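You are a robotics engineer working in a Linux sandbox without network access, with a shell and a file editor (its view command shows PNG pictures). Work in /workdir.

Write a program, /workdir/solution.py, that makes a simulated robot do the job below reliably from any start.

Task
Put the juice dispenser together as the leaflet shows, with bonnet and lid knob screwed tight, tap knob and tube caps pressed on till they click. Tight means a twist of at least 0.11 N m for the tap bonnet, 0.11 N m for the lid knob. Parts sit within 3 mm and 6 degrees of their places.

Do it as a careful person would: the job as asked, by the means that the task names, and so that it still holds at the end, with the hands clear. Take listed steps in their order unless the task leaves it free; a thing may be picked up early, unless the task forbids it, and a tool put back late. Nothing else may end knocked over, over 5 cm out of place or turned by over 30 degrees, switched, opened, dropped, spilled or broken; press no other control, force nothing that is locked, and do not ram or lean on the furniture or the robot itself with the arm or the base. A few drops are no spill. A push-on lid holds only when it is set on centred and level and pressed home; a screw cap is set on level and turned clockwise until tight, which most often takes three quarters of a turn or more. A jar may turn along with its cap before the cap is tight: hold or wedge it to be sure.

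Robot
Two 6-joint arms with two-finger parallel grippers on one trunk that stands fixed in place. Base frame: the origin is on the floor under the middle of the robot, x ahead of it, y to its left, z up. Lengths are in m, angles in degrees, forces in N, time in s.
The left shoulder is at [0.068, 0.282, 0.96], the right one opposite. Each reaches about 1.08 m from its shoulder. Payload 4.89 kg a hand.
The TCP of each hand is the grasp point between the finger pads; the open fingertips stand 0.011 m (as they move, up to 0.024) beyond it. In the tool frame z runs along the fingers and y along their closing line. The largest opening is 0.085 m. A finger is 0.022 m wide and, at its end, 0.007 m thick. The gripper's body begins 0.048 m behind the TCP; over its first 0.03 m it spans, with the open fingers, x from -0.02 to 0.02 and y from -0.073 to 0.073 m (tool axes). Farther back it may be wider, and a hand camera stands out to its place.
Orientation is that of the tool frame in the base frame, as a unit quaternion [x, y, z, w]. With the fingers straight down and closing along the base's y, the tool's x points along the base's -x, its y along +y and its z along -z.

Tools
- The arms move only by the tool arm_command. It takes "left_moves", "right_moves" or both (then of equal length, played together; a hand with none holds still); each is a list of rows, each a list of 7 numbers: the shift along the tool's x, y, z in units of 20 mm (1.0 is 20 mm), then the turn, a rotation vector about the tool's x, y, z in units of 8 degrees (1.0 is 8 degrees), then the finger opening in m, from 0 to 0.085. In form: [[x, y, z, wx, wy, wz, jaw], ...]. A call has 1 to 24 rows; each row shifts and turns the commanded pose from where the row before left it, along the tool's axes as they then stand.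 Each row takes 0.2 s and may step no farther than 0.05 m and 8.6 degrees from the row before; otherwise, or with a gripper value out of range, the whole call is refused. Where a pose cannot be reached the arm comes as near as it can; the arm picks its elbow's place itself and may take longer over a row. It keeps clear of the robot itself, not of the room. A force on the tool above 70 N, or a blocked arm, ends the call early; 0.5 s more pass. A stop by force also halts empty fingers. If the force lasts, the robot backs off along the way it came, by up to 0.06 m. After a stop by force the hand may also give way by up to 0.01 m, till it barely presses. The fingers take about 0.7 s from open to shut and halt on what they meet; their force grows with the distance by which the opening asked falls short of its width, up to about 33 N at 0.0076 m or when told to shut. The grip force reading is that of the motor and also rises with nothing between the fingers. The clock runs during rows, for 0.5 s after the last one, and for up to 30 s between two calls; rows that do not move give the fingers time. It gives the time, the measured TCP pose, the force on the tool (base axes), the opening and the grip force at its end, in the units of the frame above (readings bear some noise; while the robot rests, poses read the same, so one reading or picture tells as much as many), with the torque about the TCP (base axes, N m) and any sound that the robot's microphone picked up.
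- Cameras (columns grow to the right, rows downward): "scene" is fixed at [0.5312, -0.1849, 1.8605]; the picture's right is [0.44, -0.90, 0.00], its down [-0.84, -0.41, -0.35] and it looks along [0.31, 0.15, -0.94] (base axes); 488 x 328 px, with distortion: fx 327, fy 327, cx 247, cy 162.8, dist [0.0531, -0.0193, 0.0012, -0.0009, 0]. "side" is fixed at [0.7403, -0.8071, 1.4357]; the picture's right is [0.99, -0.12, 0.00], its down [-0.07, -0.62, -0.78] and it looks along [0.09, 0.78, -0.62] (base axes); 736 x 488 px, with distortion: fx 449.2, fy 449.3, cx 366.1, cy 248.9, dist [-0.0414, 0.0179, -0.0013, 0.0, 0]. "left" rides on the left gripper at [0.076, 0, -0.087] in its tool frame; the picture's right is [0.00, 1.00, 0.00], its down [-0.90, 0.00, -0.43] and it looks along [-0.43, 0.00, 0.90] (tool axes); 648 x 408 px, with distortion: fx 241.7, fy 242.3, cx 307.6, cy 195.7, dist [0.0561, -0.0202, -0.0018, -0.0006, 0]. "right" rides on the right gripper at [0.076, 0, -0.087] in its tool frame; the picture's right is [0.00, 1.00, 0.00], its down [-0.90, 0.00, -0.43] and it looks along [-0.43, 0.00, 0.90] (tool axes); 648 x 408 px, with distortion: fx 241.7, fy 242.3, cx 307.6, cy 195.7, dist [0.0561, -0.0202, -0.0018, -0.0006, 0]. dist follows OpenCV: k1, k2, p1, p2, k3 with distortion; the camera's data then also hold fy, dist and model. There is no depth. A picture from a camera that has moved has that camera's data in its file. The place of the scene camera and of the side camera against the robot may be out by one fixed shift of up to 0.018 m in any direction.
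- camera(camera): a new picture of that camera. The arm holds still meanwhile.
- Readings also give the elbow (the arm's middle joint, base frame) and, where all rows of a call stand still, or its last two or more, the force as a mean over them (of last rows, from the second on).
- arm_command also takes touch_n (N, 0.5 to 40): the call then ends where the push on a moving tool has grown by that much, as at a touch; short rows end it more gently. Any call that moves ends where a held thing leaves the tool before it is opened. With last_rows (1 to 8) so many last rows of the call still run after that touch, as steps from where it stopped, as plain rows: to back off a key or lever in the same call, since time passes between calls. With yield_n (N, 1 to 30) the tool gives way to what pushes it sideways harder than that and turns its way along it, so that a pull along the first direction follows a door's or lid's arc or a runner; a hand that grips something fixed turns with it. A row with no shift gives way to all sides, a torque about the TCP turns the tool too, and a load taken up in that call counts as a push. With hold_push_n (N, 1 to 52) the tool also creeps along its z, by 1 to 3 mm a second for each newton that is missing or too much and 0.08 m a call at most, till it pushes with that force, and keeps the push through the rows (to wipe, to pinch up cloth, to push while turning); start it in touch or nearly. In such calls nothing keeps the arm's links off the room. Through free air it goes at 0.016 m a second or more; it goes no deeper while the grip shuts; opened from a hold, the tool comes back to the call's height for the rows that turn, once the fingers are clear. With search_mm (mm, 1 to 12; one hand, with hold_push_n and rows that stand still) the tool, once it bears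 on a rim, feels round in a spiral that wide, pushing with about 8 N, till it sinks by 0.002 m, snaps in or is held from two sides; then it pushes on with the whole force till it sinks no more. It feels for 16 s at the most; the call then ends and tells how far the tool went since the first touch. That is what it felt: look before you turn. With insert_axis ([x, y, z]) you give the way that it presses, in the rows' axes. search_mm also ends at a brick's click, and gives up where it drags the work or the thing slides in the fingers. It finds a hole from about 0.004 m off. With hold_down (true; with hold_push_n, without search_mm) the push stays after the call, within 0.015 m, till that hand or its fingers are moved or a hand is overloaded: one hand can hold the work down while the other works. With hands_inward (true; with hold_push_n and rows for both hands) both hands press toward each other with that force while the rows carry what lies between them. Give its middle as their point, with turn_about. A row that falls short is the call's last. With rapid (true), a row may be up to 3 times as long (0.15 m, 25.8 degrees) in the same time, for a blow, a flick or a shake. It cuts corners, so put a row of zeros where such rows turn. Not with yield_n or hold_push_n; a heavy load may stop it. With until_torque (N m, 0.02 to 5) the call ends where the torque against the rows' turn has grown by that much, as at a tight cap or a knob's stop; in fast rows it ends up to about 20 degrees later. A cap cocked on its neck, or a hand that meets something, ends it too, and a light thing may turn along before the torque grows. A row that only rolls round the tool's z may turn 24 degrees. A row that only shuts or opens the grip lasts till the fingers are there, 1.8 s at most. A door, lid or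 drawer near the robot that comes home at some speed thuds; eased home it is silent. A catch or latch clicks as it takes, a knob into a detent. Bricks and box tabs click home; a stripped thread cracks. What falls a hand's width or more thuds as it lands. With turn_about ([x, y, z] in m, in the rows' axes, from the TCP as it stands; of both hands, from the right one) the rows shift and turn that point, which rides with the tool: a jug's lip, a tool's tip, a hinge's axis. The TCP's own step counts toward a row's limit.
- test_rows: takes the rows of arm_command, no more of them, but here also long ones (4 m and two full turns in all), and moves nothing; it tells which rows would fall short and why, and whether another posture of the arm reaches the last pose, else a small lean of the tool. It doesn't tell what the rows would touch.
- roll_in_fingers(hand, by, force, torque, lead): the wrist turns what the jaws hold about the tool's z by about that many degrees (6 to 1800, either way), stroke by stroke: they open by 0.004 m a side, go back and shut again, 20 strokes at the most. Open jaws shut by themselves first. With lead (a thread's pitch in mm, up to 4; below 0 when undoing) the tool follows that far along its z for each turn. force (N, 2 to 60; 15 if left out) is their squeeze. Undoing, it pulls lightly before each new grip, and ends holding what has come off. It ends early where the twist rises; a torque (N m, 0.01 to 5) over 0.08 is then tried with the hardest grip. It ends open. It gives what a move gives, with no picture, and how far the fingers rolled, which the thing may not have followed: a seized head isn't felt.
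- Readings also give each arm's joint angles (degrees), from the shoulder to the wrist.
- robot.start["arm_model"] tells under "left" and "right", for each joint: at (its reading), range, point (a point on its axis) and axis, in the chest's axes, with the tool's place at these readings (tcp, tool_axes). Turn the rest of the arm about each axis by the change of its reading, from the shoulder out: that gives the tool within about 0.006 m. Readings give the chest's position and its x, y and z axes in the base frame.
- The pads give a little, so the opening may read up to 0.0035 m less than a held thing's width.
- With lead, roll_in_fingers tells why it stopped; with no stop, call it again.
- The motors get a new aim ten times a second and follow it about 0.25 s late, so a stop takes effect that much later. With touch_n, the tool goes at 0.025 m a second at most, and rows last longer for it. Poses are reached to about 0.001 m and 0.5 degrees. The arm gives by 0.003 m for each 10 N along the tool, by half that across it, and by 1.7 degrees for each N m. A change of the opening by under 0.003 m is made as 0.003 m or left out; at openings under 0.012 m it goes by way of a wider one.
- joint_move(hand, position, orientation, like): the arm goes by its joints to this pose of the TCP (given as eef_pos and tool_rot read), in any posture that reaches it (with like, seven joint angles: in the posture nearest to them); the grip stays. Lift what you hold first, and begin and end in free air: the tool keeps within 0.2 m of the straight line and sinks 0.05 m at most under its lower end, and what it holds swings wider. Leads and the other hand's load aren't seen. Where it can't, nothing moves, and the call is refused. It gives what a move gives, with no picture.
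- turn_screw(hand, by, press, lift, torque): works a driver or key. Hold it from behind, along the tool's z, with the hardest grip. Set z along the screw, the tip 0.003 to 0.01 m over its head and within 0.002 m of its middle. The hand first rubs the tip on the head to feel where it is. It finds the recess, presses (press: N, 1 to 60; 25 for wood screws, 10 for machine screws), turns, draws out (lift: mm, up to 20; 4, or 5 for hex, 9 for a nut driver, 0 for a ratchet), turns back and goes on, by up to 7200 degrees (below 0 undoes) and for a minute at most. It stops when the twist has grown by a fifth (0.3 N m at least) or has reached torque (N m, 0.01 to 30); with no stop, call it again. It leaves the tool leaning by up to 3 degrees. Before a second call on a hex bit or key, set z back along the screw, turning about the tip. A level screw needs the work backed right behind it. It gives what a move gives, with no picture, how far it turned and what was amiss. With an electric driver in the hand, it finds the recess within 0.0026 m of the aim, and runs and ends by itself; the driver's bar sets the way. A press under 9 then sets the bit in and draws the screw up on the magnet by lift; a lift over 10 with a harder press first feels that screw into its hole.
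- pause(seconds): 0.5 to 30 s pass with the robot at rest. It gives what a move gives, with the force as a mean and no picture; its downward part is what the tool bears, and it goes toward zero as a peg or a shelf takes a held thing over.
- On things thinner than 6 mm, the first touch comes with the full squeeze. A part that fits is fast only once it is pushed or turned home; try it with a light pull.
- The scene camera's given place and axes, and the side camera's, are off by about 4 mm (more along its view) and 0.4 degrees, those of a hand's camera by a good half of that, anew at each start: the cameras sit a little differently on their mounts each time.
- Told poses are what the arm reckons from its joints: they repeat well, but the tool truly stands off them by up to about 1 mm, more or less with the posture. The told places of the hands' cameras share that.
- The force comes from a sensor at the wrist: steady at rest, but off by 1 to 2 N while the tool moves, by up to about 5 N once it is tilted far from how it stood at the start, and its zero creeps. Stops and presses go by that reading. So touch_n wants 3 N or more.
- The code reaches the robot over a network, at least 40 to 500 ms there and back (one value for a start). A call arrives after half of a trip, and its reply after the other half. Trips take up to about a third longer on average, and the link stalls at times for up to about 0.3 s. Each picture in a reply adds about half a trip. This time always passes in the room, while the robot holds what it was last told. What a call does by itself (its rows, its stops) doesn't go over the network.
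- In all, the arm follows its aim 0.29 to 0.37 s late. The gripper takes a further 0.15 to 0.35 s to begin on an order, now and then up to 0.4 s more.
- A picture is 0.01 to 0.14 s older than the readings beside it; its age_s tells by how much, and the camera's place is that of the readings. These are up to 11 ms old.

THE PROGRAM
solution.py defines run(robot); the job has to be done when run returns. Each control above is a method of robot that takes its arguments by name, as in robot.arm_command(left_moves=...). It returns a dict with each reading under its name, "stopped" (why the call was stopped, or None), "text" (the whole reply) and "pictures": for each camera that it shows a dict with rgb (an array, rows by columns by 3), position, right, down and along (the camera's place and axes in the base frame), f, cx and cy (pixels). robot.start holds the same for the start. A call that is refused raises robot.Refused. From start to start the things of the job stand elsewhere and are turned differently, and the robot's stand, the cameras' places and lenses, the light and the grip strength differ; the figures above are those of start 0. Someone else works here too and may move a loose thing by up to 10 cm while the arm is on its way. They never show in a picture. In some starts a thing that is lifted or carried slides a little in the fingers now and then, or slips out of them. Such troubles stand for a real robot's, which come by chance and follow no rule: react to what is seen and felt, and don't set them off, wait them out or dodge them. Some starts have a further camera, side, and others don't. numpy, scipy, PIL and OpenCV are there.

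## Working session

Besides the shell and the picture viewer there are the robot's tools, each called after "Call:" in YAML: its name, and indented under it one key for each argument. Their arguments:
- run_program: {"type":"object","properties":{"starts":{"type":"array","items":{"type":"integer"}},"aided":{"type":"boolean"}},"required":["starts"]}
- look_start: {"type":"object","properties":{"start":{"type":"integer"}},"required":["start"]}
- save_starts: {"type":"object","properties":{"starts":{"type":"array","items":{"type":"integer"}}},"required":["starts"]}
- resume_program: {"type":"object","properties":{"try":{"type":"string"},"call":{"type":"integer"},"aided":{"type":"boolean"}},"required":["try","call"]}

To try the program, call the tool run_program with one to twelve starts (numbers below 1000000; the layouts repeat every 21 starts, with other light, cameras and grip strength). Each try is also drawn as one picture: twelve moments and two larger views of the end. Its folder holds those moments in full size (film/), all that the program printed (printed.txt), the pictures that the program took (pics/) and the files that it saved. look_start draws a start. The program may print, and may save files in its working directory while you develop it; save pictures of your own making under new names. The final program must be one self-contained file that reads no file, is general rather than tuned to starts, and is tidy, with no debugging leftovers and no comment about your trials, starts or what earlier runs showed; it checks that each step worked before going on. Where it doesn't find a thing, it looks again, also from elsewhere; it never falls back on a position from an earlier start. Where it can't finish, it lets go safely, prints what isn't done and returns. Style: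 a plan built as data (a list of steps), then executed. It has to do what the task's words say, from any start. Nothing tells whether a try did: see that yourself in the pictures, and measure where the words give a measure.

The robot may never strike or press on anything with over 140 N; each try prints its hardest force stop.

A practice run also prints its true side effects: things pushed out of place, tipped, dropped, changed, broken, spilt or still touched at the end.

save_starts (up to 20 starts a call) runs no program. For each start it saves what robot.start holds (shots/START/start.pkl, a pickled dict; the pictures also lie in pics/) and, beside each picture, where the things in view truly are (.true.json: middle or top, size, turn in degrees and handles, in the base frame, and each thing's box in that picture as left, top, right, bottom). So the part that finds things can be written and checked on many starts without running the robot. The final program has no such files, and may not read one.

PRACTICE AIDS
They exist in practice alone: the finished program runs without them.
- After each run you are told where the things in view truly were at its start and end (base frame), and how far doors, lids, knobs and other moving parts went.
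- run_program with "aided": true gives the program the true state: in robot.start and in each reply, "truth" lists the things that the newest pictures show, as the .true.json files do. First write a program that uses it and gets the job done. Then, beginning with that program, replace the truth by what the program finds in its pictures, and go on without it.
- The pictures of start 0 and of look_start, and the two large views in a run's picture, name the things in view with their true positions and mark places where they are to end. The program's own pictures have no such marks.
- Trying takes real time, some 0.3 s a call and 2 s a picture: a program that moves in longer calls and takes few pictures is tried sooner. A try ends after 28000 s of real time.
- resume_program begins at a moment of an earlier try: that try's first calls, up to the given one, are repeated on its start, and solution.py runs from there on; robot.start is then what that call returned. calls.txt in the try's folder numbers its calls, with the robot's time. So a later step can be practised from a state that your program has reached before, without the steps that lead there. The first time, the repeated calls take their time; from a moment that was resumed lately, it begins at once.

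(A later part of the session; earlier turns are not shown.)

```bash
cd /workdir; cat src/d_motion.py src/e_grasps.py
```

```text
# ---------------------------------------------------------------- the room and the arms

class Room:
    """Where the table and the things on it are, which parts sit on which, and whether all that is known for sure."""

    def __init__(self, table):
        self.table = table
        self.things = {}
        self.hosts = {}
        self.known = False

    def without(self, *names):
        return {name: pose for name, pose in self.things.items() if name not in names}

    def stack(self, name, pose):
        """A thing at that pose, with all the parts that sit on it: {name: pose}."""
        stack = {name: pose}
        for part, host in self.hosts.items():
            if host == name:
                stack.update(self.stack(part, pose @ self.things[name].inv() @ self.things[part]))
        return stack

    def move(self, name, pose):
        self.things.update(self.stack(name, pose))

    def sights(self, name, pose, views):
        """What the views would show of that stack: (view, outline in the thing's frame) pairs."""
        stack = self.stack(name, pose)
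        things = {**self.things, **stack}
        sights = [(view, np.vstack([placed(pose.inv() @ at, seen_outline(part, at, view, things))
                                    for part, at in stack.items()])) for view in views]
        return [(view, outline) for view, outline in sights if len(outline) >= 8]

    @contextmanager
    def imagined(self):
        """Whatever is changed within is undone afterwards."""
        real = self.things, self.hosts
        self.things, self.hosts = dict(self.things), dict(self.hosts)
        try:
            yield
        finally:
            self.things, self.hosts = real

    def holds(self, points, margin=0.0):
        """Whether the points lie over the table."""
        return bool((np.abs((self.table.inv() @ points)[..., :2]) < TABLE_HALF - margin).all())

    def fits(self, name, pose):
        """Whether the part could be there: clear of the others, and not inside the tank."""
        in_tank = name not in ("stand", "tank") and "tank" in self.things and norm(self.things["tank"].p - pose.p) < 0.075
        return not in_tank and self.clearance(balls_round(name, pose), ("table", "leaflet", *self.stack(name, pose))).min() > -0.008

    def clearance(self, balls, skip=()):
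        """For each ball, the gap to the nearest of table, walls and things."""
        centres, radii = balls[..., :3], balls[..., 3]
        local = self.table.inv() @ centres
        gap = np.minimum(TABLE_HALF[0] + 0.02 - local[..., 0], TABLE_HALF[1] + 0.24 + local[..., 1])
        if "table" not in skip:
            gap = np.minimum(gap, local[..., 2])
        for name, pose in self.things.items():
            if name not in skip:
                near = norm(centres - pose.p) < extent(name) + radii + 0.1
                gap[near] = np.minimum(gap[near], distance_to(name, pose, centres[near]))
        return gap - radii

    def skyline(self, *skip):
        """A height above every part, wherever it may have been moved to."""
        tops = [heights(name, pose)[1] for name, pose in self.without("leaflet", *skip).items()]
        return max([heights("tank", self.table)[1], *tops]) + 0.015


def apart(first, second):
    """Gaps between each posture of one arm and each of the other, both given as rows of balls."""
    a, b = first[:, None, -19:, None], second[None, :, None, -19:]
    return (norm(a[..., :3] - b[..., :3]) - a[..., 3] - b[..., 3]).min((2, 3))


class Arm:
    def __init__(self, robot, name, room):
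        self.robot, self.name, self.room = robot, name, room
        self.side = 1 if name == "left" else -1
        self.home = self.station = Pose((0.42, 0.33 * self.side, 1.08), tool_rot(0))
        self.other = None
        self.mount = None
        self.jaw = OPEN
        self.load = self.in_hand = self.source = None
        self.clicks = 0
        self.read(robot.start)
        self.aim = self.pose

    def read(self, reply):
        self.stopped = reply.get("stopped")
        self.pose = Pose(reply[self.name + "_eef_pos"], Rotation.from_quat(reply[self.name + "_tool_rot"]).as_matrix())
        self.force = np.array(reply[self.name + "_contact_force"], float)
        self.torque = np.array(reply[self.name + "_torque"], float)
        self.width = reply[self.name + "_gripper_width"]
        self.clicks += bool(re.search("heard.*(snap|click)", reply.get("text", "")))
        if self.load:
            self.room.things[self.load] = self.pose @ self.in_hand
            if self.width < 0.0008 or "left the tool" in (self.stopped or ""):
                lost, self.load, self.aim = self.load, None, self.pose
                raise Trouble(f"the {lost} slipped out of the fingers")

    def send(self, rows, **options):
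        """Plays rows and keeps track of the commanded pose. Tells why they were stopped, if they were."""
        moves = {self.name + "_moves": [[float(v) for v in (*row, self.jaw)] for row in rows]}
        self.read(self.robot.arm_command(**moves, **options))
        for row in rows:
            self.aim = self.aim @ Pose(0.02 * np.array(row[:3]), rot(8 * np.array(row[3:])))
        off, turn = self.pose.p - self.aim.p, rotvec(self.pose.R @ self.aim.R.T)
        share = 1.0 if self.stopped or norm(off) > 0.001 or norm(turn) > 0.6 else 0.3
        self.aim = Pose(self.aim.p + share * off, rot(share * turn) @ self.aim.R)
        return self.stopped

    def follow(self, poses, **options):
        for k in range(0, len(poses), 24):
            steps = [a.inv() @ b for a, b in zip([self.aim] + poses[k:], poses[k:k + 24])]
            if self.send([[*step.p / 0.02, *rotvec(step.R) / 8] for step in steps], **options):
                break
        return self.stopped

    def line(self, goal, step=0.02):
        if self.follow(between(self.aim, goal, step, 8)):
            raise Trouble(f"the {self.name} arm met something")

    def feel(self, goal, force, step=0.005):
        """Goes slowly toward the goal. Tells whether it met something."""
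        return bool(self.follow(between(self.aim, goal, step, 8), touch_n=force))

    def set_jaw(self, opening):
        if opening != self.jaw:
            self.jaw = opening
            self.send([STILL] * 2)
            self.aim = self.pose

    def picture(self):
        self.read(self.robot.pause(seconds=0.5))
        self.aim = self.pose
        return self.robot.camera(camera=self.name)["pictures"][self.name]

    def look(self):
        return View(self.picture(), self.pose, self.width, self.mount)

    def reaches(self, poses, spare=0.008):
        reach, bend, roll, _ = posture(self.side, poses)
        return (reach > spare) & (np.abs(roll) < 170) & (bend > 20) & (bend < 160)

    def balls(self, poses, opening, loaded=False):
        """For each pose, balls round the load, the hand and the arm."""
        balls = hand_balls(opening)
        if loaded:
            balls = np.vstack([balls_round(self.load, self.in_hand), balls])
        hand = np.array([np.c_[pose @ balls[:, :3], balls[:, 3]] for pose in poses])
        return np.concatenate([hand, posture(self.side, poses)[3]], 1)

    def ball_gaps(self, poses, opening, skip=(), loaded=False):
        balls = self.balls(poses, opening, loaded)
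        to_other = apart(balls, self.other.balls([self.other.station], OPEN))[:, 0] - 0.03
        return np.c_[self.room.clearance(balls, skip), to_other]

    def gaps(self, poses):
        """For each pose, the smallest gap between the arm as it is now and anything else."""
        return self.ball_gaps(poses, max(self.jaw, self.width), (self.load,), bool(self.load)).min(1)

    def lowest(self, poses):
        """For each pose, the height of the lowest point of hand and load."""
        balls = self.balls(poses, max(self.jaw, self.width), bool(self.load))
        return (balls[..., 2] - balls[..., 3]).min(1)

    def at_heights(self, poses, levels, slant=False):
        """The poses moved to those heights, straight or along the fingers, and drawn in to stay within reach."""
        poses = [pose.shifted((z - pose.p[2]) * (pose.R[:, 2] / pose.R[2, 2] if slant and z > pose.p[2] else UP))
                 for pose, z in zip(poses, levels)]
        for _ in range(6):
            lacks = 0.005 - posture(self.side, poses)[0]
            if lacks.max() < 0.001:
                break
            poses = [pose.shifted(1.1 * max(lack, 0) * heading(bearing(arm_base(self.side) - pose.p)))
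                     for pose, lack in zip(poses, lacks)]
        return poses

    def rise(self, height):
        self.line(self.at_heights([self.aim], [self.aim.p[2] + height])[0], 0.01)

    def track(self, goal, bulge):
        """Poses from here to the goal along a bow that bulges sideways by that much, without the wrist wrapping."""
        for long_way in (False, True):
            poses = [self.aim] + between(self.aim, goal, 0.03 if self.load else 0.04, 8, long_way)
            if np.abs(np.diff(posture(self.side, poses)[2])).max() < 90:
                break
        aside = bulge * heading(bearing(goal.p - self.aim.p) + 90)
        return [pose.shifted(np.sin(t) * aside) for pose, t in zip(poses, np.linspace(0, np.pi, len(poses)))]

    def way_over(self, track, margin, slant):
        """Poses that follow the track, rising once to clear all by the margin. None if they cannot.

        A load is carried no higher than need be; an empty hand stays above all parts.
        """
        start, goal = track[0], track[-1]
        own = np.array([pose.p[2] for pose in track])
        levels = own - self.lowest(track) + TABLE_Z + 0.025
        if not (self.load and self.room.known):
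            levels = np.maximum(own - self.lowest(track) + self.room.skyline(self.load), own)
        levels[[0, -1]] = np.maximum(levels, own)[[0, -1]]
        blocked = np.arange(len(track))
        while len(blocked) and levels.max() < 1.4:
            blocked = blocked[self.gaps(self.at_heights([track[k] for k in blocked], levels[blocked], slant)) < margin]
            levels[blocked] += 0.015
        levels = maximum_filter1d(levels, 3)
        levels = np.minimum(np.maximum.accumulate(levels), np.maximum.accumulate(levels[::-1])[::-1])
        up, down = np.arange(own[0], levels[0], 0.04)[1:], np.arange(own[-1], levels[-1], 0.04)[:0:-1]
        stops = [start, *self.at_heights([start] * len(up) + track + [goal] * len(down), [*up, *levels, *down], slant), goal]
        poses = [pose for a, b in zip(stops, stops[1:]) if b is goal or norm(b.p - a.p) > 0.001 or b.R is not a.R
                 for pose in between(a, b, 3 * margin, 8.3)]
        wanted = np.full(len(poses), 0.003)
        for end, gap in zip((start, goal), self.gaps([start, goal])):
            wanted = np.minimum(wanted, [gap - 0.002 + max(norm(pose.p - end.p) - 0.13, 0) for pose in poses])
        free = not len(blocked) and (posture(self.side, poses)[0] > 0).all() and (self.gaps(poses) > wanted).all()
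        return poses if free else None

    def hazard(self, poses):
        """How bad it would be to lose the load on this way: high up, near the table's edge or over the tank."""
        places = np.array([pose @ self.in_hand.p for pose in poses])
        over_tank = norm((places - self.room.things["tank"].p)[:, :2]) < 0.09
        near_edge = np.array([not self.room.holds(place, 0.07) for place in places])
        return (places[:, 2] - TABLE_Z + 0.08 + 0.3 * over_tank + 0.3 * near_edge).sum()

    def route(self, goal):
        """Poses of a free way to the goal, or None."""
        bulges = norm((goal.p - self.aim.p)[:2]) * np.array([0, 0.2, -0.2, 0.4, -0.4])
        for margin, slant in product((0.016, 0.006), (False, True)):
            ways = filter(None, (self.way_over(self.track(goal, bulge), margin, slant) for bulge in bulges))
            way = min(ways, key=self.hazard, default=None) if self.load else next(ways, None)
            if way:
                return way
        return None

    def travel(self, goal):
        """Goes to the goal by a free way, feeling its way where it ends among the parts."""
        if self.other.station is self.other.home and goal is not self.home:
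            self.other.park()
        poses = self.route(goal)
        if not poses:
            raise Trouble(f"the {self.name} arm finds no free way")
        open_air = self.lowest(poses) > self.room.skyline(self.load) - 0.002
        if self.load and self.room.known:
            open_air |= np.array([norm((pose.p - goal.p)[:2]) > 0.06 for pose in poses])
        fast = np.flatnonzero([True, *open_air])[-1]
        if self.follow(poses[:fast]) or self.follow(poses[fast:], touch_n=8):
            raise Trouble(f"the {self.name} arm met something on its way")

    def park(self):
        if norm(self.pose.p - self.home.p) > 0.02:
            self.travel(self.home)


# ---------------------------------------------------------------- grasps

@dataclass(frozen=True)
class Grip:
    """How a part is held (mm, in its frame, or in that of the part on its head if `flipped`).

    The fingertips reach down to `tips`, their lower corners to `floor` when they lean. At `spots` off
    the part's axis the fingers close along the radius, or turned from it by `turn`.
    """
    width: float
    tips: float
    floor: float
    spots: tuple = ((0, 0),)
    turn: float = 0.0
    lean: int = 60
    flipped: bool = False

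    @property
    def opening(self):
        return max(self.width + 16, 22) * MM


def rim_spots(radius, angles):
    return tuple(tuple(radius * heading(angle)[:2]) for angle in angles)


def end_spots(y):
    return (0, y), (0, -y)


def either_way_up(grip, **changes):
    return [grip, replace(grip, flipped=True, **changes)]


GRIPS = {
    "stand": [Grip(5.4, 114.5, 114.5, rim_spots(78.6, range(30, 331, 15)), lean=30)],
    "pan": [Grip(2.8, 8, 6, end_spots(48.6)), *either_way_up(Grip(56, 4, 2.5, end_spots(32), 90))],
    "grate": [Grip(2.4, 19, 18, end_spots(44.6)), *either_way_up(Grip(48.6, 4, 2.5, end_spots(28), 90))],
    "tank": [Grip(3.7, 103, 103, rim_spots(73.2, range(0, 360, 15)), lean=30)],
    "plunger": [Grip(6, 38, 31)],
    "bonnet": either_way_up(Grip(40, 2.5, 2.5)),
    "tap knob": either_way_up(Grip(24.5, 8, 2.5), tips=2.5),
    "ice tube": either_way_up(Grip(40, 85, 75)),
    "infuser": either_way_up(Grip(32, 85, 75)),
    "ice cap": either_way_up(Grip(46.6, 2.5, 2.5)),
    "infuser cap": either_way_up(Grip(38.6, 2.5, 2.5)),
    "lid": [Grip(28, 14.5, 14.5)],
    "lid knob": either_way_up(Grip(33.6, 10, 2.5), tips=2.5),
}


@dataclass
class Grasp:
    """A tool pose in a part's frame. Grasps of one kind differ only by the part's symmetry."""
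    grip: Grip
    lean: float
    kind: tuple
    pose: Pose


@cache
def grasps(name):
    found = []
    for number, grip in enumerate(GRIPS[name]):
        frame = Pose(2 * middle(name), rot(ON_HEAD)) if grip.flipped else Pose()
        for spot, lean in product(grip.spots, sorted(range(-grip.lean, grip.lean + 1, 10), key=abs)):
            sine, cosine = abs(np.sin(np.radians(lean))), np.cos(np.radians(lean))
            lift = max(11 * sine - (grip.tips - grip.floor), 0)
            yaws = range(0, 360, 15) if is_round(name) else bearing(spot) + grip.turn + np.array([90, -90])
            for way, yaw in enumerate(yaws):
                R = tool_rot(yaw, lean)
                tips = (*spot, grip.tips + lift) + np.sign(lean) * lift * sine * cosine * heading(yaw)
                kind = (number, lean, way, spot)[:2 if is_round(name) else 3 if len(grip.spots) == 2 else 4]
                found.append(Grasp(grip, lean, kind, frame @ Pose(tips * MM - tip_reach(grip.width * MM) * R[:, 2], R)))
    return found


def standoff(name, pose):
    """How far above its grasp the hand looks at the part."""
    return min(np.ptp(heights(name, pose)), 0.032) + 0.023


def crowding(gaps):
    """A cost for each row of gaps round the hand."""
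    lack = np.maximum(0.015 - gaps, 0) ** 2
    return 2e4 * lack.max(1) + 4e3 * lack.sum(1)


def strain(arm, tools):
    """A cost for each pose, by how near it is to the arm's limits."""
    spare, _, roll, _ = posture(arm.side, tools)
    return np.abs(roll) / 180 + 50 * np.maximum(0.03 - spare, 0)


def usable_grasps(arm, name, pose, rise):
    """The grasps by which the arm can hold the part at that pose and raise it that far, as (cost, grasp) pairs."""
    for grip in GRIPS[name]:
        hand = hand_balls(grip.width * MM)
        options = [(grasp, pose @ grasp.pose) for grasp in grasps(name) if grasp.grip is grip]
        options = [(grasp, tool) for grasp, tool in options if tool.R[2, 2] < -0.45 and abs(tool.R[2, 1]) < 0.45
                   and (hand[:, :3] @ tool.R[2] - hand[:, 3]).min() + tool.p[2] > TABLE_Z + 0.001]
        for height in (0, rise):
            options = options and list(compress(options, arm.reaches([tool.raised(height) for _, tool in options])))
        if not options:
            continue
        tools = [tool for _, tool in options]
        gaps = np.min([arm.ball_gaps([tool.raised(height) for tool in tools], opening, (name, "table"))
                       for height, opening in [(0, grip.width * MM), *product((0, 0.025, 0.06), [grip.opening])]], 0)
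        for (grasp, tool), cost, gap in zip(options, crowding(gaps) + strain(arm, tools), gaps.min(1)):
            if gap > 0.001:
                yield cost + (180 - tool.tilt) / 8 + 20 * abs(tool.R[2, 1]) + grip.turn / 30, grasp
```

```bash
cd /workdir; cat src/f_plan.py
```

```text
# ---------------------------------------------------------------- the plan

@dataclass
class Seat:
    """Where a part belongs on its host (mm). Its heights above that place: `entry`, where it meets the host
    if it misses; `loose`, where it lies till it is fastened; `hover`, from where it goes straight down."""
    host: str
    at: tuple
    entry: float
    hover: float
    loose: float = 0.0


SEATS = {
    "pan": Seat("stand", (130, 0, 12), entry=5, hover=40),
    "grate": Seat("pan", (0, 0, 4), entry=16, hover=50),
    "tank": Seat("stand", (0, 0, 112), entry=14, hover=45),
    "plunger": Seat("tank", (125, 0, 16), entry=30, hover=60),
    "bonnet": Seat("plunger", (0, 0, 18), entry=40, hover=75, loose=11),
    "tap knob": Seat("plunger", (0, 0, 48), entry=10, hover=45, loose=1),
    "ice tube": Seat("tank", (0, -34, 4), entry=17, hover=150),
    "infuser": Seat("tank", (0, 36, 4), entry=17, hover=150),
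    "ice cap": Seat("ice tube", (0, 0, 103), entry=9, hover=55, loose=1),
    "infuser cap": Seat("infuser", (0, 0, 103), entry=9, hover=55, loose=1),
    "lid": Seat("tank", (0, 0, 127), entry=8, hover=55),
    "lid knob": Seat("lid", (0, 0, 26), entry=12, hover=45, loose=3),
}


@dataclass
class Step:
    """An action of the job on a part. `push` (N) bears on a part while it is screwed on;
    `steady` is what the other hand holds down meanwhile."""
    action: str
    part: str
    push: float = 0.0
    steady: str = ""

    def __str__(self):
        return f"{self.action} the {self.part}"


PLAN = [
    Step("position", "stand"),
    Step("place", "pan"),
    Step("place", "grate"),
    Step("place", "tank"),
    Step("place", "plunger"),
    Step("place", "bonnet"),
    Step("screw", "bonnet", push=3),
    Step("place", "tap knob"),
    Step("press", "tap knob", steady="tank"),
    Step("straighten", "tank"),
    Step("place", "ice tube"),
    Step("place", "infuser"),
    Step("place", "ice cap"),
    Step("press", "ice cap"),
    Step("place", "infuser cap"),
    Step("press", "infuser cap"),
    Step("place", "lid"),
    Step("place", "lid knob"),
    Step("screw", "lid knob", push=15),
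]

RELAY_COST = 6.0


@dataclass
class Carry:
    """A way to take a part by one grasp and put it at `goal` by another of the same kind."""
    cost: float
    arm: Arm
    take: Pose
    put: Pose
    goal: Pose


def cheapest(carries):
    return min(filter(None, carries), key=lambda carry: carry.cost, default=None)


class Planner:
    """Works out which arm does what from where. It moves nothing."""

    def __init__(self, room, arms):
        self.room, self.arms = room, arms

    def seat(self, name):
        host = self.room.things[SEATS[name].host]
        return upright(*host @ (np.array(SEATS[name].at) * MM), host.yaw)

    def holds(self, name, pose, rise=0.0):
        """The grasps by which a part can be held at that pose: {(arm, kind): (cost, grasp)}."""
        rise = max(rise, GRIPS[name].standoff)
        return {(arm, kind): found for arm in self.arms for kind, found in usable_grasps(arm, name, pose, rise).items()}

    @staticmethod
    def carry(takes, puts, goal):
        return cheapest(Carry(takes[key][0] + puts[key][0], key[0], takes[key][1].pose, puts[key][1].pose, goal)
                        for key in takes if key in puts)

    def free_places(self, name, stand_poses=()):
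        """Poses on the table where the part has room, the handiest first."""
        radius = max(norm(solid.half) + solid.r for solid in SHAPES[name]) * MM
        spots = self.room.table @ level_grid(TABLE_HALF - radius - 0.04, 0.02).reshape(-1, 3)
        balls = np.stack([np.c_[spots + height * UP, np.full(len(spots), radius)] for height in (0.01, 0.06, 0.13)])
        gap = self.room.clearance(balls, ("table", name)).min(0)
        for pose in stand_poses:
            gap = np.minimum(gap, distance_to("stand", pose, balls[..., :3]).min(0) - radius)
        reach = np.sort([norm((spots - arm_base(arm.side))[:, :2]) for arm in self.arms], 0)
        cost = np.maximum(reach - [[0.75], [0.85]], 0).sum(0) + 3 * np.maximum(0.08 - gap, 0)
        cost += 0.15 * (norm(spots - self.room.things[name].p) + norm(spots - self.room.things["stand"].p))
        cost[gap < 0.025] = np.inf
        while np.isfinite(cost.min()):
            spot = spots[cost.argmin()]
            cost[norm(spots - spot) < 0.06] = np.inf
            for yaw in (0,) if GRIPS[name].round else range(0, 360 if name == "tank" else 180, 45):
                pose = upright(*spot, self.room.things["stand"].yaw + yaw)
                gaps = [gap_between(name, pose, "stand", other) for other in stand_poses]
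                if min(*gaps, *self.room.clearance(balls_round(name, pose), ("table", name))) > 0.02:
                    yield pose

    def next_carry(self, name):
        """The carry that brings a part to its seat or, if that is awkward, to a place from where it is easier."""
        seat = self.seat(name)
        takes, puts = self.holds(name, self.room.things[name]), self.holds(name, seat, SEATS[name].hover * MM)
        if not takes or not puts:
            raise Trouble(f"no hand can get at the {name}" + ("'s seat" if takes else ""))
        puts = {key: (cost + (grasp.kind[0] / 8) ** 2, grasp) for key, (cost, grasp) in puts.items()}
        best = self.carry(takes, puts, seat)
        least = sum(min(cost for cost, _ in holds.values()) for holds in (takes, puts)) + RELAY_COST
        for pose in islice(self.free_places(name), 40):
            if best and best.cost < least + 4:
                break
            holds = self.holds(name, pose)
            first, second = self.carry(takes, holds, pose), self.carry(holds, puts, seat)
            if first:
                first.cost += RELAY_COST + (second.cost if second else 100)
                best = cheapest([best, first])
        if not best:
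            raise Trouble(f"the {name} cannot be carried anywhere")
        return best

    def carry_aside(self, name, takes, stand_poses=()):
        """The carry that brings a part to a free place on the table."""
        carries = (self.carry(takes, self.holds(name, pose), pose) for pose in self.free_places(name, stand_poses))
        best = min(islice(filter(None, carries), 6), key=lambda carry: carry.cost // 3, default=None)
        if not best:
            raise Trouble(f"there is no free place for the {name}")
        return best

    def upright_yaws(self, arm, name, tcp, opening, gap):
        """The longest run of yaws at which the hand, fingers down, is free at that place and can come from above."""
        yaws = np.arange(0, 360, 3)
        tools = [Pose(tcp, tool_rot(yaw)) for yaw in yaws]
        free = arm.reaches(tools) & arm.reaches([tool.raised(0.06) for tool in tools])
        free &= arm.ball_gaps(tools, opening, (name, SEATS[name].host)).min(1) > gap
        yaws, free = np.roll(yaws, -free.argmin()), np.roll(free, -free.argmin())
        return np.unwrap(max(np.split(yaws, np.flatnonzero(~free)), key=len)[1:], period=360)

    def stroke(self, name):
        """How to screw a part: the arm, its pose where a stroke begins and the stroke's angle. None if none can."""
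        tcp = self.seat(name) @ grasps(name)[0].pose.p + 0.004 * UP
        runs = {arm: self.upright_yaws(arm, name, tcp, GRIPS[name].opening, 0.003) for arm in self.arms}
        arm = max(runs, key=lambda arm: min(len(runs[arm]), 50) - 10 * norm(tcp - arm_base(arm.side)))
        if len(runs[arm]) < 12:
            return None
        angle = min(np.ptp(runs[arm]), 120)
        return arm, Pose(tcp, tool_rot(runs[arm].mean() + angle / 2)), angle

    def pressing(self, step):
        """How to press a part: the arm, its pose at the touch, and the other hand's grasp. None if none can."""
        top = self.seat(step.part).p + (GRIPS[step.part].top * MM + tip_reach(0)) * UP
        ways = []
        for arm in self.arms:
            tools = [Pose(top, tool_rot(yaw)) for yaw in self.upright_yaws(arm, step.part, top, 0, 0.004)[::4]]
            if not tools:
                continue
            costs = crowding(arm.ball_gaps(tools, 0, (step.part,))) + strain(arm, tools)
            if not step.steady:
                ways += [(cost, arm, tool, None) for cost, tool in zip(costs, tools)]
                continue
            held = self.room.things[step.steady]
            for grasp_cost, grasp in usable_grasps(arm.other, step.steady, held, GRIPS[step.steady].standoff).values():
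                lever = norm((held @ grasp.pose.p - top)[:2])
                gaps = apart(arm.other.balls([held @ grasp.pose], OPEN), arm.balls(tools + [t.raised(0.1) for t in tools], OPEN))
                ways += [(cost + grasp_cost - 100 * min(gap, 0.09) - 150 * lever, arm, tool, grasp.pose)
                         for cost, tool, gap in zip(costs, tools, gaps.reshape(2, -1).min(0)) if gap > 0.04 and lever > 0.17]
        return min(ways, key=lambda way: way[0])[1:] if ways else None

    def in_the_way(self, way, steps):
        """The loose parts that have to make room if the stand is slid along these poses and the steps are done there.

        None if the steps cannot be done there.
        """
        room = self.room
        with room.imagined():
            movers = [name for name, pose in room.without("stand", "leaflet", *room.hosts).items()
                      if any(gap_between(name, pose, "stand", other) < 0.02 for other in way[1:])]
            room.things = room.without(*movers)
            room.move("stand", way[-1])
            for step in steps:
                if step.action == "place":
                    if not self.holds(step.part, self.seat(step.part), SEATS[step.part].hover * MM):
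                        return None
                    if step.part not in movers and not self.holds(step.part, room.things[step.part]):
                        movers.append(step.part)
                    room.things[step.part] = self.seat(step.part)
                elif step.action == "screw" and not self.stroke(step.part):
                    return None
                elif step.action == "press" and not self.pressing(step):
                    return None
        return movers

    def site(self, steps):
        """The shortest slide of the stand to where both arms can do the steps: its poses and the parts in the way."""
        stand = self.room.things["stand"]
        shifts, tried = shift_grid((320, 320, 0), 10), []
        axis, tap = (np.sort([norm((stand @ point + shifts - arm_base(arm.side))[:, :2]) for arm in self.arms], 0)
                     for point in ((0, 0, 0), np.array(SEATS["plunger"].at) * MM))
        stretch = np.max([axis[0] - 0.83, axis[1] - 0.92, tap[0] - 0.87], 0)
        cost = 0.5 * norm(shifts) + 0.02 * shifts.any(1) + 1.5 * np.maximum(stretch, 0)
        for k in np.argsort(cost):
            shift, goal = shifts[k], stand.shifted(shifts[k])
            if stretch[k] > 0.04 or any(norm(shift - other) < 0.025 for other in tried):
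                continue
            way = [stand.shifted(share * shift) for share in np.linspace(0, 1, 1 + int(np.ceil(norm(shift) / 0.02)))]
            if shift.any() and not (self.room.holds(balls_round("stand", goal)[:, :3], 0.015) and
                                    gap_between("stand", goal, "leaflet", self.room.things["leaflet"]) > 0.02):
                continue
            movers = self.in_the_way(way, steps)
            if movers is not None:
                return way, movers
            tried.append(shift)
            if len(tried) == 30:
                break
        raise Trouble("there is no place where both arms can work on the stand")
```

```bash
cd /workdir; cat src/g_job.py
```

```text
# ---------------------------------------------------------------- the job

# Where each hand looks from: x and y in the table's frame (y toward its own side), and its turn.
SURVEY = [(-0.30, 0.42, 0), (-0.30, 0.13, 0), (-0.10, 0.12, 0), (-0.08, 0.22, -70), (-0.08, 0.40, 0), (-0.08, 0.42, 70)]
SEARCH_ORDER = ["stand", "tank", "lid", "ice tube", "pan", "grate", "infuser", "ice cap", "infuser cap", "tap knob",
                "lid knob", "bonnet", "plunger"]
# How far a part may be off where it was last seen: shifts (mm), tilts and turn.
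LOOSE = (8, 8, 0.5, 0, 0, 6)
PLAY = {"stand": (8, 8, 0.5, 0, 0, 0.1), "pan": (1, 1, 0.2, 0, 0, 0.5), "tank": (0.3, 0.3, 0.2, 0, 0, 5),
        "plunger": (0.7, 0.7, 0.1, 0.5, 0.5, 0), "ice tube": (0.7, 0.7, 0.2, 1, 1, 0),
        "infuser": (0.7, 0.7, 0.2, 1, 1, 0), "lid": (1.5, 1.5, 0.3, 0, 0, 0)}
JUST_SET = (1.5, 1.5, 5, 1, 1, 1)
# Offsets at which a part is tried if it does not enter.
PECKS = [0.7 * MM * ring * heading(60 * k / max(ring, 1)) for ring in range(4) for k in range(max(6 * ring, 1))]
SNUG, TIGHT = 0.15, 0.28
HARDEST_PRESS = 50.0
ATTEMPTS = 5


class Job:
    def __init__(self, robot):
        self.robot = robot
        self.room = Room(None)
        self.arms = [Arm(robot, name, self.room) for name in ("left", "right")]
        self.arms[0].other, self.arms[1].other = self.arms[::-1]
        self.planner = Planner(self.room, self.arms)
        self.todo = list(PLAN)
        self.surveys = 0
        self.clicked = set()

    # ---- looking

    def scene(self):
        for arm in self.arms:
            arm.park()
        return View(self.robot.camera(camera="scene")["pictures"]["scene"])

    def sweep(self, arm):
        """Views of the arm's half of the table, from a little elsewhere each time."""
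        table, shots = self.room.table, []
        arm.set_jaw(OPEN)
        for x, y, yaw in SURVEY:
            at = table @ (x, y * arm.side, 0.29) + min(self.surveys, 1) * 0.05 * heading(140 * self.surveys)
            across = heading(bearing(at - arm_base(arm.side)) - 90)
            poses = [Pose(at + rise * UP, rot(lean * across) @ tool_rot(table.yaw + yaw * arm.side))
                     for rise in (0, 0.05) for lean in range(0, 50, 4)]
            usable = arm.reaches(poses, 0.015) & (arm.gaps(poses) > 0.025)
            if usable.any() and arm.route(poses[usable.argmax()]):
                arm.travel(poses[usable.argmax()])
                shots.append((arm.picture(), arm.pose))
        if not shots:
            raise Trouble(f"the {arm.name} hand cannot look over the table")
        arm.mount = arm.mount or camera_mount([picture for picture, _ in shots], arm.pose)
        return [View(picture, tool, OPEN, arm.mount) for picture, tool in shots]

    def survey(self):
        """Looks over the whole table and finds everything that is not yet built in."""
        room, overviews = self.room, []
        if "leaflet" not in room.things:
            pictures = self.robot.start["pictures"]
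            overviews = [View(pictures["scene"])] + [View(pictures[arm.name], arm.pose) for arm in self.arms]
            room.table = find_table(overviews)
            overviews.append(self.scene())
            room.table = find_table(overviews)
        views = [view for arm in self.arms for view in self.sweep(arm)]
        self.surveys += 1
        if overviews:
            room.table = find_table(views + overviews)
            room.things["leaflet"] = find_leaflet(views + overviews[-1:], room.table)
        chart = Chart(views, room.table, TABLE_HALF + 0.03)
        loose = [name for name in SEARCH_ORDER if name not in room.hosts]
        room.things = room.without(*loose[1:])
        for name in loose:
            pose, merit = chart.find(name, room)
            if merit < 0.4:
                raise Trouble(f"the {name} is not to be seen")
            room.move(name, pose)

    def spot(self, view, name, freedom):
        """Finds a part, with all that sits on it, near where it was last seen. Tells how far off that was."""
        before, support = self.room.things[name], 0.0
        sights = self.room.sights(name, before, [view])
        swing = 0 if is_round(name) and before.tilt < 20 else freedom[5]
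        if sights:
            turns = np.linspace(-swing, swing, 1 + 2 * int(1.5 * swing))
            guesses = before, best_match(before, sights, shift_grid(freedom[:3], max(0.6, freedom[0] / 10)), turns)
            pose, support = max((fit_outline(guess, sights, (*freedom[:5], swing), (1.4, 1.0, 0.8, 0.7))
                                 for guess in guesses), key=lambda fit: fit[1] - 15 * min(norm(fit[0].p - before.p), 0.003))
        if support < 0.35:
            raise Trouble(f"the {name} is not where it was")
        self.room.move(name, pose)
        return norm(pose.p - before.p)

    def locate(self, view, name):
        """Finds a loose part, or a built-in one by way of all the parts under it."""
        if name in self.room.hosts:
            return self.locate(view, self.room.hosts[name]) + self.spot(view, name, PLAY[name])
        return self.spot(view, name, PLAY[name] if name == "stand" and "tank" in self.room.hosts else LOOSE)

    def spot_load(self, arm, view):
        """Finds the held part between the fingers. Tells how far it has slid."""
        view, down = view.from_hand(), -UP @ arm.pose.R
        pinch = Pose((0, 0, 0.012))
        sights = [(view, placed(pinch.inv() @ arm.in_hand, seen_outline(arm.load, arm.in_hand, view, {})))]
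        grip = GRIPS[arm.load]
        pose = best_match(pinch, sights, np.arange(-2, grip.top - grip.tips, 0.5)[:, None] * MM * down)
        pose, support = fit_outline(pose, sights, (0.3, 0.1, 0.3, 0.3 if grip.round else 2, 2, 0.1 if grip.round else 1))
        if support < 0.3:
            raise Trouble(f"the {arm.load} does not sit right in the fingers")
        arm.in_hand = pose @ pinch.inv() @ arm.in_hand
        self.room.things[arm.load] = arm.pose @ arm.in_hand
        return (pose.p - pinch.p) @ down

    def check_seat(self, arm, name, height=0.0):
        """Makes sure that a part sits in its seat, that much above it at the most (mm)."""
        view = arm.look()
        self.locate(view, "tank" if "tank" in self.room.hosts else "stand")
        self.spot(view, name, JUST_SET)
        off = self.planner.seat(name).inv() @ self.room.things[name]
        if norm(off.p[:2]) > 3 * MM or off.p[2] > (height + 3) * MM or off.tilt > 4:
            raise Trouble(f"the {name} does not sit in its place")

    # ---- handling

    def take(self, arm, name, grasp):
        """Looks at a part from just above and grips it."""
        grip = GRIPS[name]
        arm.set_jaw(grip.opening)
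        arm.travel((self.room.things[name] @ grasp).raised(grip.standoff))
        for _ in range(3):
            if self.locate(arm.look(), name) < 0.003:
                break
            arm.line((self.room.things[name] @ grasp).raised(grip.standoff))
        else:
            raise Trouble(f"the {name} does not stay in one place")
        tool = self.room.things[name] @ grasp
        arm.line(tool.raised(grip.standoff - 0.015))
        if arm.feel(tool, 5) and arm.pose.p[2] - tool.p[2] > 0.003:
            raise Trouble(f"the fingers met something at the {name}")
        in_hand = arm.pose.inv() @ self.room.things[name]
        arm.set_jaw(0.0)
        if not max(grip.width - 4, 1) < arm.width / MM < grip.width + 3:
            raise Trouble(f"the fingers did not get hold of the {name}")
        return in_hand.shifted((0, -(in_hand @ grasp.p)[1], 0))

    def pick(self, name, carry):
        """Takes and lifts a part, and makes sure that it sits well in the fingers."""
        arm = carry.arm
        arm.in_hand = self.take(arm, name, carry.take) @ carry.take @ carry.put.inv()
        arm.load = name
        arm.line(arm.aim.raised(0.025), 0.01)
        before = arm.in_hand
        slide = self.spot_load(arm, arm.look())
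        if slide > 0.004 or (before.inv() @ arm.in_hand).tilt > 5:
            arm.feel(arm.aim.raised(-0.028), 4)
            self.let_go(arm, name)
            raise Trouble(f"the {name} slid in the fingers")

    def let_go(self, arm, name):
        arm.load = None
        arm.set_jaw(GRIPS[name].opening)
        arm.line(arm.within_reach(arm.aim, arm.aim.p[2] + GRIPS[name].standoff), 0.01)

    def put_down(self, arm, goal):
        """Sets the load on the table."""
        name = arm.load
        arm.travel((goal @ arm.in_hand.inv()).raised(0.03))
        if not arm.feel((goal @ arm.in_hand.inv()).raised(-0.006), 4):
            raise Trouble(f"the {name} did not meet the table")
        self.let_go(arm, name)
        self.room.things[name] = goal

    def insert(self, arm):
        """Lowers the load into its seat, trying round about if it meets the rim."""
        seat = SEATS[arm.load]
        tool = self.planner.seat(arm.load) @ arm.in_hand.inv()
        arm.line(tool.raised(arm.aim.p[2] - tool.p[2]))
        if arm.feel(tool.raised((seat.entry + 4) * MM), 5):
            raise Trouble(f"the {arm.load} met something above its seat")
        for offset in PECKS:
            above = tool.shifted(offset).raised((seat.entry + 2) * MM)
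            arm.line(above)
            arm.feel(tool.shifted(offset).raised((seat.loose - 6) * MM), 3)
            if (arm.pose.p - tool.p)[2] < min(seat.loose + 5, (seat.entry + seat.loose) / 2) * MM:
                return
            arm.line(above)
        raise Trouble(f"the {arm.load} does not enter its seat")

    # ---- the steps

    def position(self, step):
        """Slides the stand, if need be, to where both arms can work on it."""
        for _ in range(4):
            way, movers = self.planner.site(self.todo)
            for name in movers:
                carry = self.planner.carry_aside(name, self.planner.holds(name, self.room.things[name]), way)
                self.pick(name, carry)
                self.put_down(carry.arm, carry.goal)
            if len(way) == 1:
                return
            takes, middle = self.planner.holds(step.part, way[0]), np.array([*SHAPES[step.part][0].at, 0]) * MM
            along = heading(bearing(way[0].inv() @ way[-1].p))
            takes = {key: (cost + 100 * abs(np.cross(grasp.pose.p - middle, along)[2]), grasp)
                     for key, (cost, grasp) in takes.items()}
            carry = self.planner.carry(takes, self.planner.holds(step.part, way[-1]), way[-1])
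            if not carry:
                raise Trouble("no hand can slide the stand")
            self.take(carry.arm, step.part, carry.take)
            blocked = carry.arm.feel(carry.arm.aim.shifted((way[-1].p - self.room.things[step.part].p) * (1, 1, 0)), 25)
            self.let_go(carry.arm, step.part)
            self.room.move(step.part, way[-1])
            if blocked:
                raise Trouble("the stand does not slide")
            self.spot(carry.arm.look(), step.part, 2 * np.array(LOOSE))
        raise Trouble("the stand does not come to its place")

    def place(self, step):
        name, seat = step.part, SEATS[step.part]
        for _ in range(4):
            carry = self.planner.next_carry(name)
            self.pick(name, carry)
            if norm(carry.goal.p - self.planner.seat(name).p) < 0.001:
                break
            self.put_down(carry.arm, carry.goal)
        else:
            raise Trouble(f"the {name} cannot be brought to its seat")
        arm, clicks = carry.arm, carry.arm.clicks
        arm.travel((carry.goal @ carry.put).raised(seat.hover * MM))
        view = arm.look()
        self.spot_load(arm, view)
        self.locate(view, seat.host)
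        self.insert(arm)
        self.let_go(arm, name)
        self.check_seat(arm, name, seat.loose + 1)
        self.room.hosts[name] = seat.host
        if arm.clicks > clicks:
            self.clicked.add(name)

    def screw(self, step):
        name, grip = step.part, GRIPS[step.part]
        stroke = self.planner.stroke(name)
        if not stroke:
            raise Trouble(f"no hand can turn the {name}")
        arm, start, angle = stroke
        arm.set_jaw(grip.opening)
        arm.travel(start.turned(-angle / 2).raised(0.05))
        self.check_seat(arm, name, SEATS[name].loose + 2)
        start = start.shifted((self.room.things[name].p - start.p) * (1, 1, 0))
        arm.line(start.raised(0.04))
        if arm.feel(start, 5):
            raise Trouble(f"the fingers met something at the {name}")
        snug = tight = False
        for _ in range(int(2000 / angle)):
            arm.line(start)
            idle = arm.torque[2]
            arm.set_jaw(0.0)
            if abs(arm.width / MM - grip.width) > 4:
                raise Trouble(f"the fingers did not get hold of the {name}")
            if snug:
                for _ in range(int(min(angle, 36) / 2)):
                    arm.send([(0, 0, 0, 0, 0, 2 / 8), STILL], hold_push_n=step.push)
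                    tight = arm.torque[2] - idle > TIGHT
                    if tight:
                        break
                snug = False
            else:
                count = int(np.ceil(angle / 8))
                rows = [STILL] * 3 + [(0, 0, 0, 0, 0, angle / count / 8)] * count
                snug = bool(arm.send(rows, hold_push_n=step.push, until_torque=SNUG))
            arm.send([(0, 0, -0.015 * step.push, 0, 0, 0)])
            arm.set_jaw(grip.opening)
            if tight:
                break
        self.let_go(arm, name)
        if not tight:
            raise Trouble(f"the {name} does not get tight")
        self.room.move(name, self.planner.seat(name))
        self.check_seat(arm, name)

    def press(self, step):
        name = step.part
        if name in self.clicked:
            return
        way = self.planner.pressing(step)
        if not way:
            raise Trouble(f"no hand can press the {name}")
        arm, tool, grasp = way
        if step.steady:
            self.take(arm.other, step.steady, grasp)
            arm.other.send([STILL] * 10, hold_push_n=20, hold_down=True, insert_axis=(-UP @ arm.other.aim.R).tolist())
            arm.other.station = arm.other.pose
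        arm.set_jaw(0.0)
        arm.travel(tool.raised(0.035))
        self.check_seat(arm, name, SEATS[name].loose + 2)
        tool = tool.shifted((self.room.things[name].p - tool.p) * (1, 1, 0))
        arm.line(tool.raised(0.01))
        clicks, idle = arm.clicks, arm.force[2]
        if not arm.feel(tool.raised(-0.008), 4):
            raise Trouble(f"the fingertips did not meet the {name}")
        for _ in range(16):
            if arm.clicks > clicks or arm.force[2] - idle > HARDEST_PRESS:
                break
            arm.send([(0, 0, 0.1, 0, 0, 0)])
        arm.send([(0, 0, -1, 0, 0, 0)])
        arm.line(tool.raised(0.035))
        if arm.clicks == clicks:
            raise Trouble(f"the {name} did not click")
        self.clicked.add(name)
        self.check_seat(arm, name)
        if step.steady:
            arm.park()
            arm.other.station = arm.other.home
            arm.other.send([(*(0.3 * UP @ arm.other.aim.R), 0, 0, 0)])
            self.let_go(arm.other, step.steady)

    def straighten(self, step):
        """Turns the tank back to the middle of the play that it has in the stand's notch."""
        name = step.part
        for _ in range(4):
            seat = self.planner.seat(name)
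            holds = self.planner.holds(name, seat)
            holds = {key: (cost - 100 * (grasp.pose @ (0.076, 0, 0))[0], grasp) for key, (cost, grasp) in holds.items()}
            carry = self.planner.carry(holds, holds, seat)
            arm = carry.arm
            arm.set_jaw(GRIPS[name].opening)
            arm.travel((seat @ carry.take).raised(GRIPS[name].standoff))
            self.locate(arm.look(), name)
            turn = wrap(self.planner.seat(name).yaw - self.room.things[name].yaw)
            if abs(turn) < 0.8:
                return
            self.take(arm, name, carry.take)
            arm.line(arm.aim.turned(turn, self.room.things[name].p), 0.001)
            self.let_go(arm, name)
            self.room.move(name, self.room.things[name].turned(turn))

    # ---- seeing it through

    def clear_hands(self):
        """Sets down what is held and takes both hands away from the work."""
        for arm in sorted(self.arms, key=lambda arm: arm.station is not arm.home):
            arm.station = arm.home
            if arm.load and arm.width < 0.001:
                arm.load = None
            if arm.load:
                grasp = min(grasps(arm.load), key=lambda g: norm(rotvec((arm.in_hand @ g.pose).R)) + norm(arm.in_hand @ g.pose.p) / MM)
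                carry = self.planner.carry_aside(arm.load, {(arm, grasp.kind): (0.0, grasp)})
                arm.in_hand = arm.in_hand @ carry.take @ carry.put.inv()
                self.put_down(arm, carry.goal)
            elif arm.jaw == 0 and arm.width > 0.001:
                arm.set_jaw(min(arm.width + 0.014, OPEN))
                arm.line(arm.within_reach(arm.aim, arm.aim.p[2] + 0.04))
            arm.park()

    def work(self):
        lost = True
        while self.todo:
            step = self.todo[0]
            for attempt in range(ATTEMPTS):
                try:
                    if lost:
                        if self.surveys:
                            self.clear_hands()
                        self.survey()
                    lost = False
                    getattr(self, step.action)(step)
                    break
                except (Trouble, self.robot.Refused) as trouble:
                    print(f"Trying to {step}: {trouble}")
                    lost = True
            else:
                return
            self.todo.pop(0)


def run(robot):
    job = Job(robot)
    job.work()
    try:
        job.clear_hands()
    except (Trouble, robot.Refused) as trouble:
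        print(f"Taking the hands away: {trouble}")
    print("Not done: " + ", ".join(map(str, job.todo)) if job.todo else "The dispenser is put together.")
```

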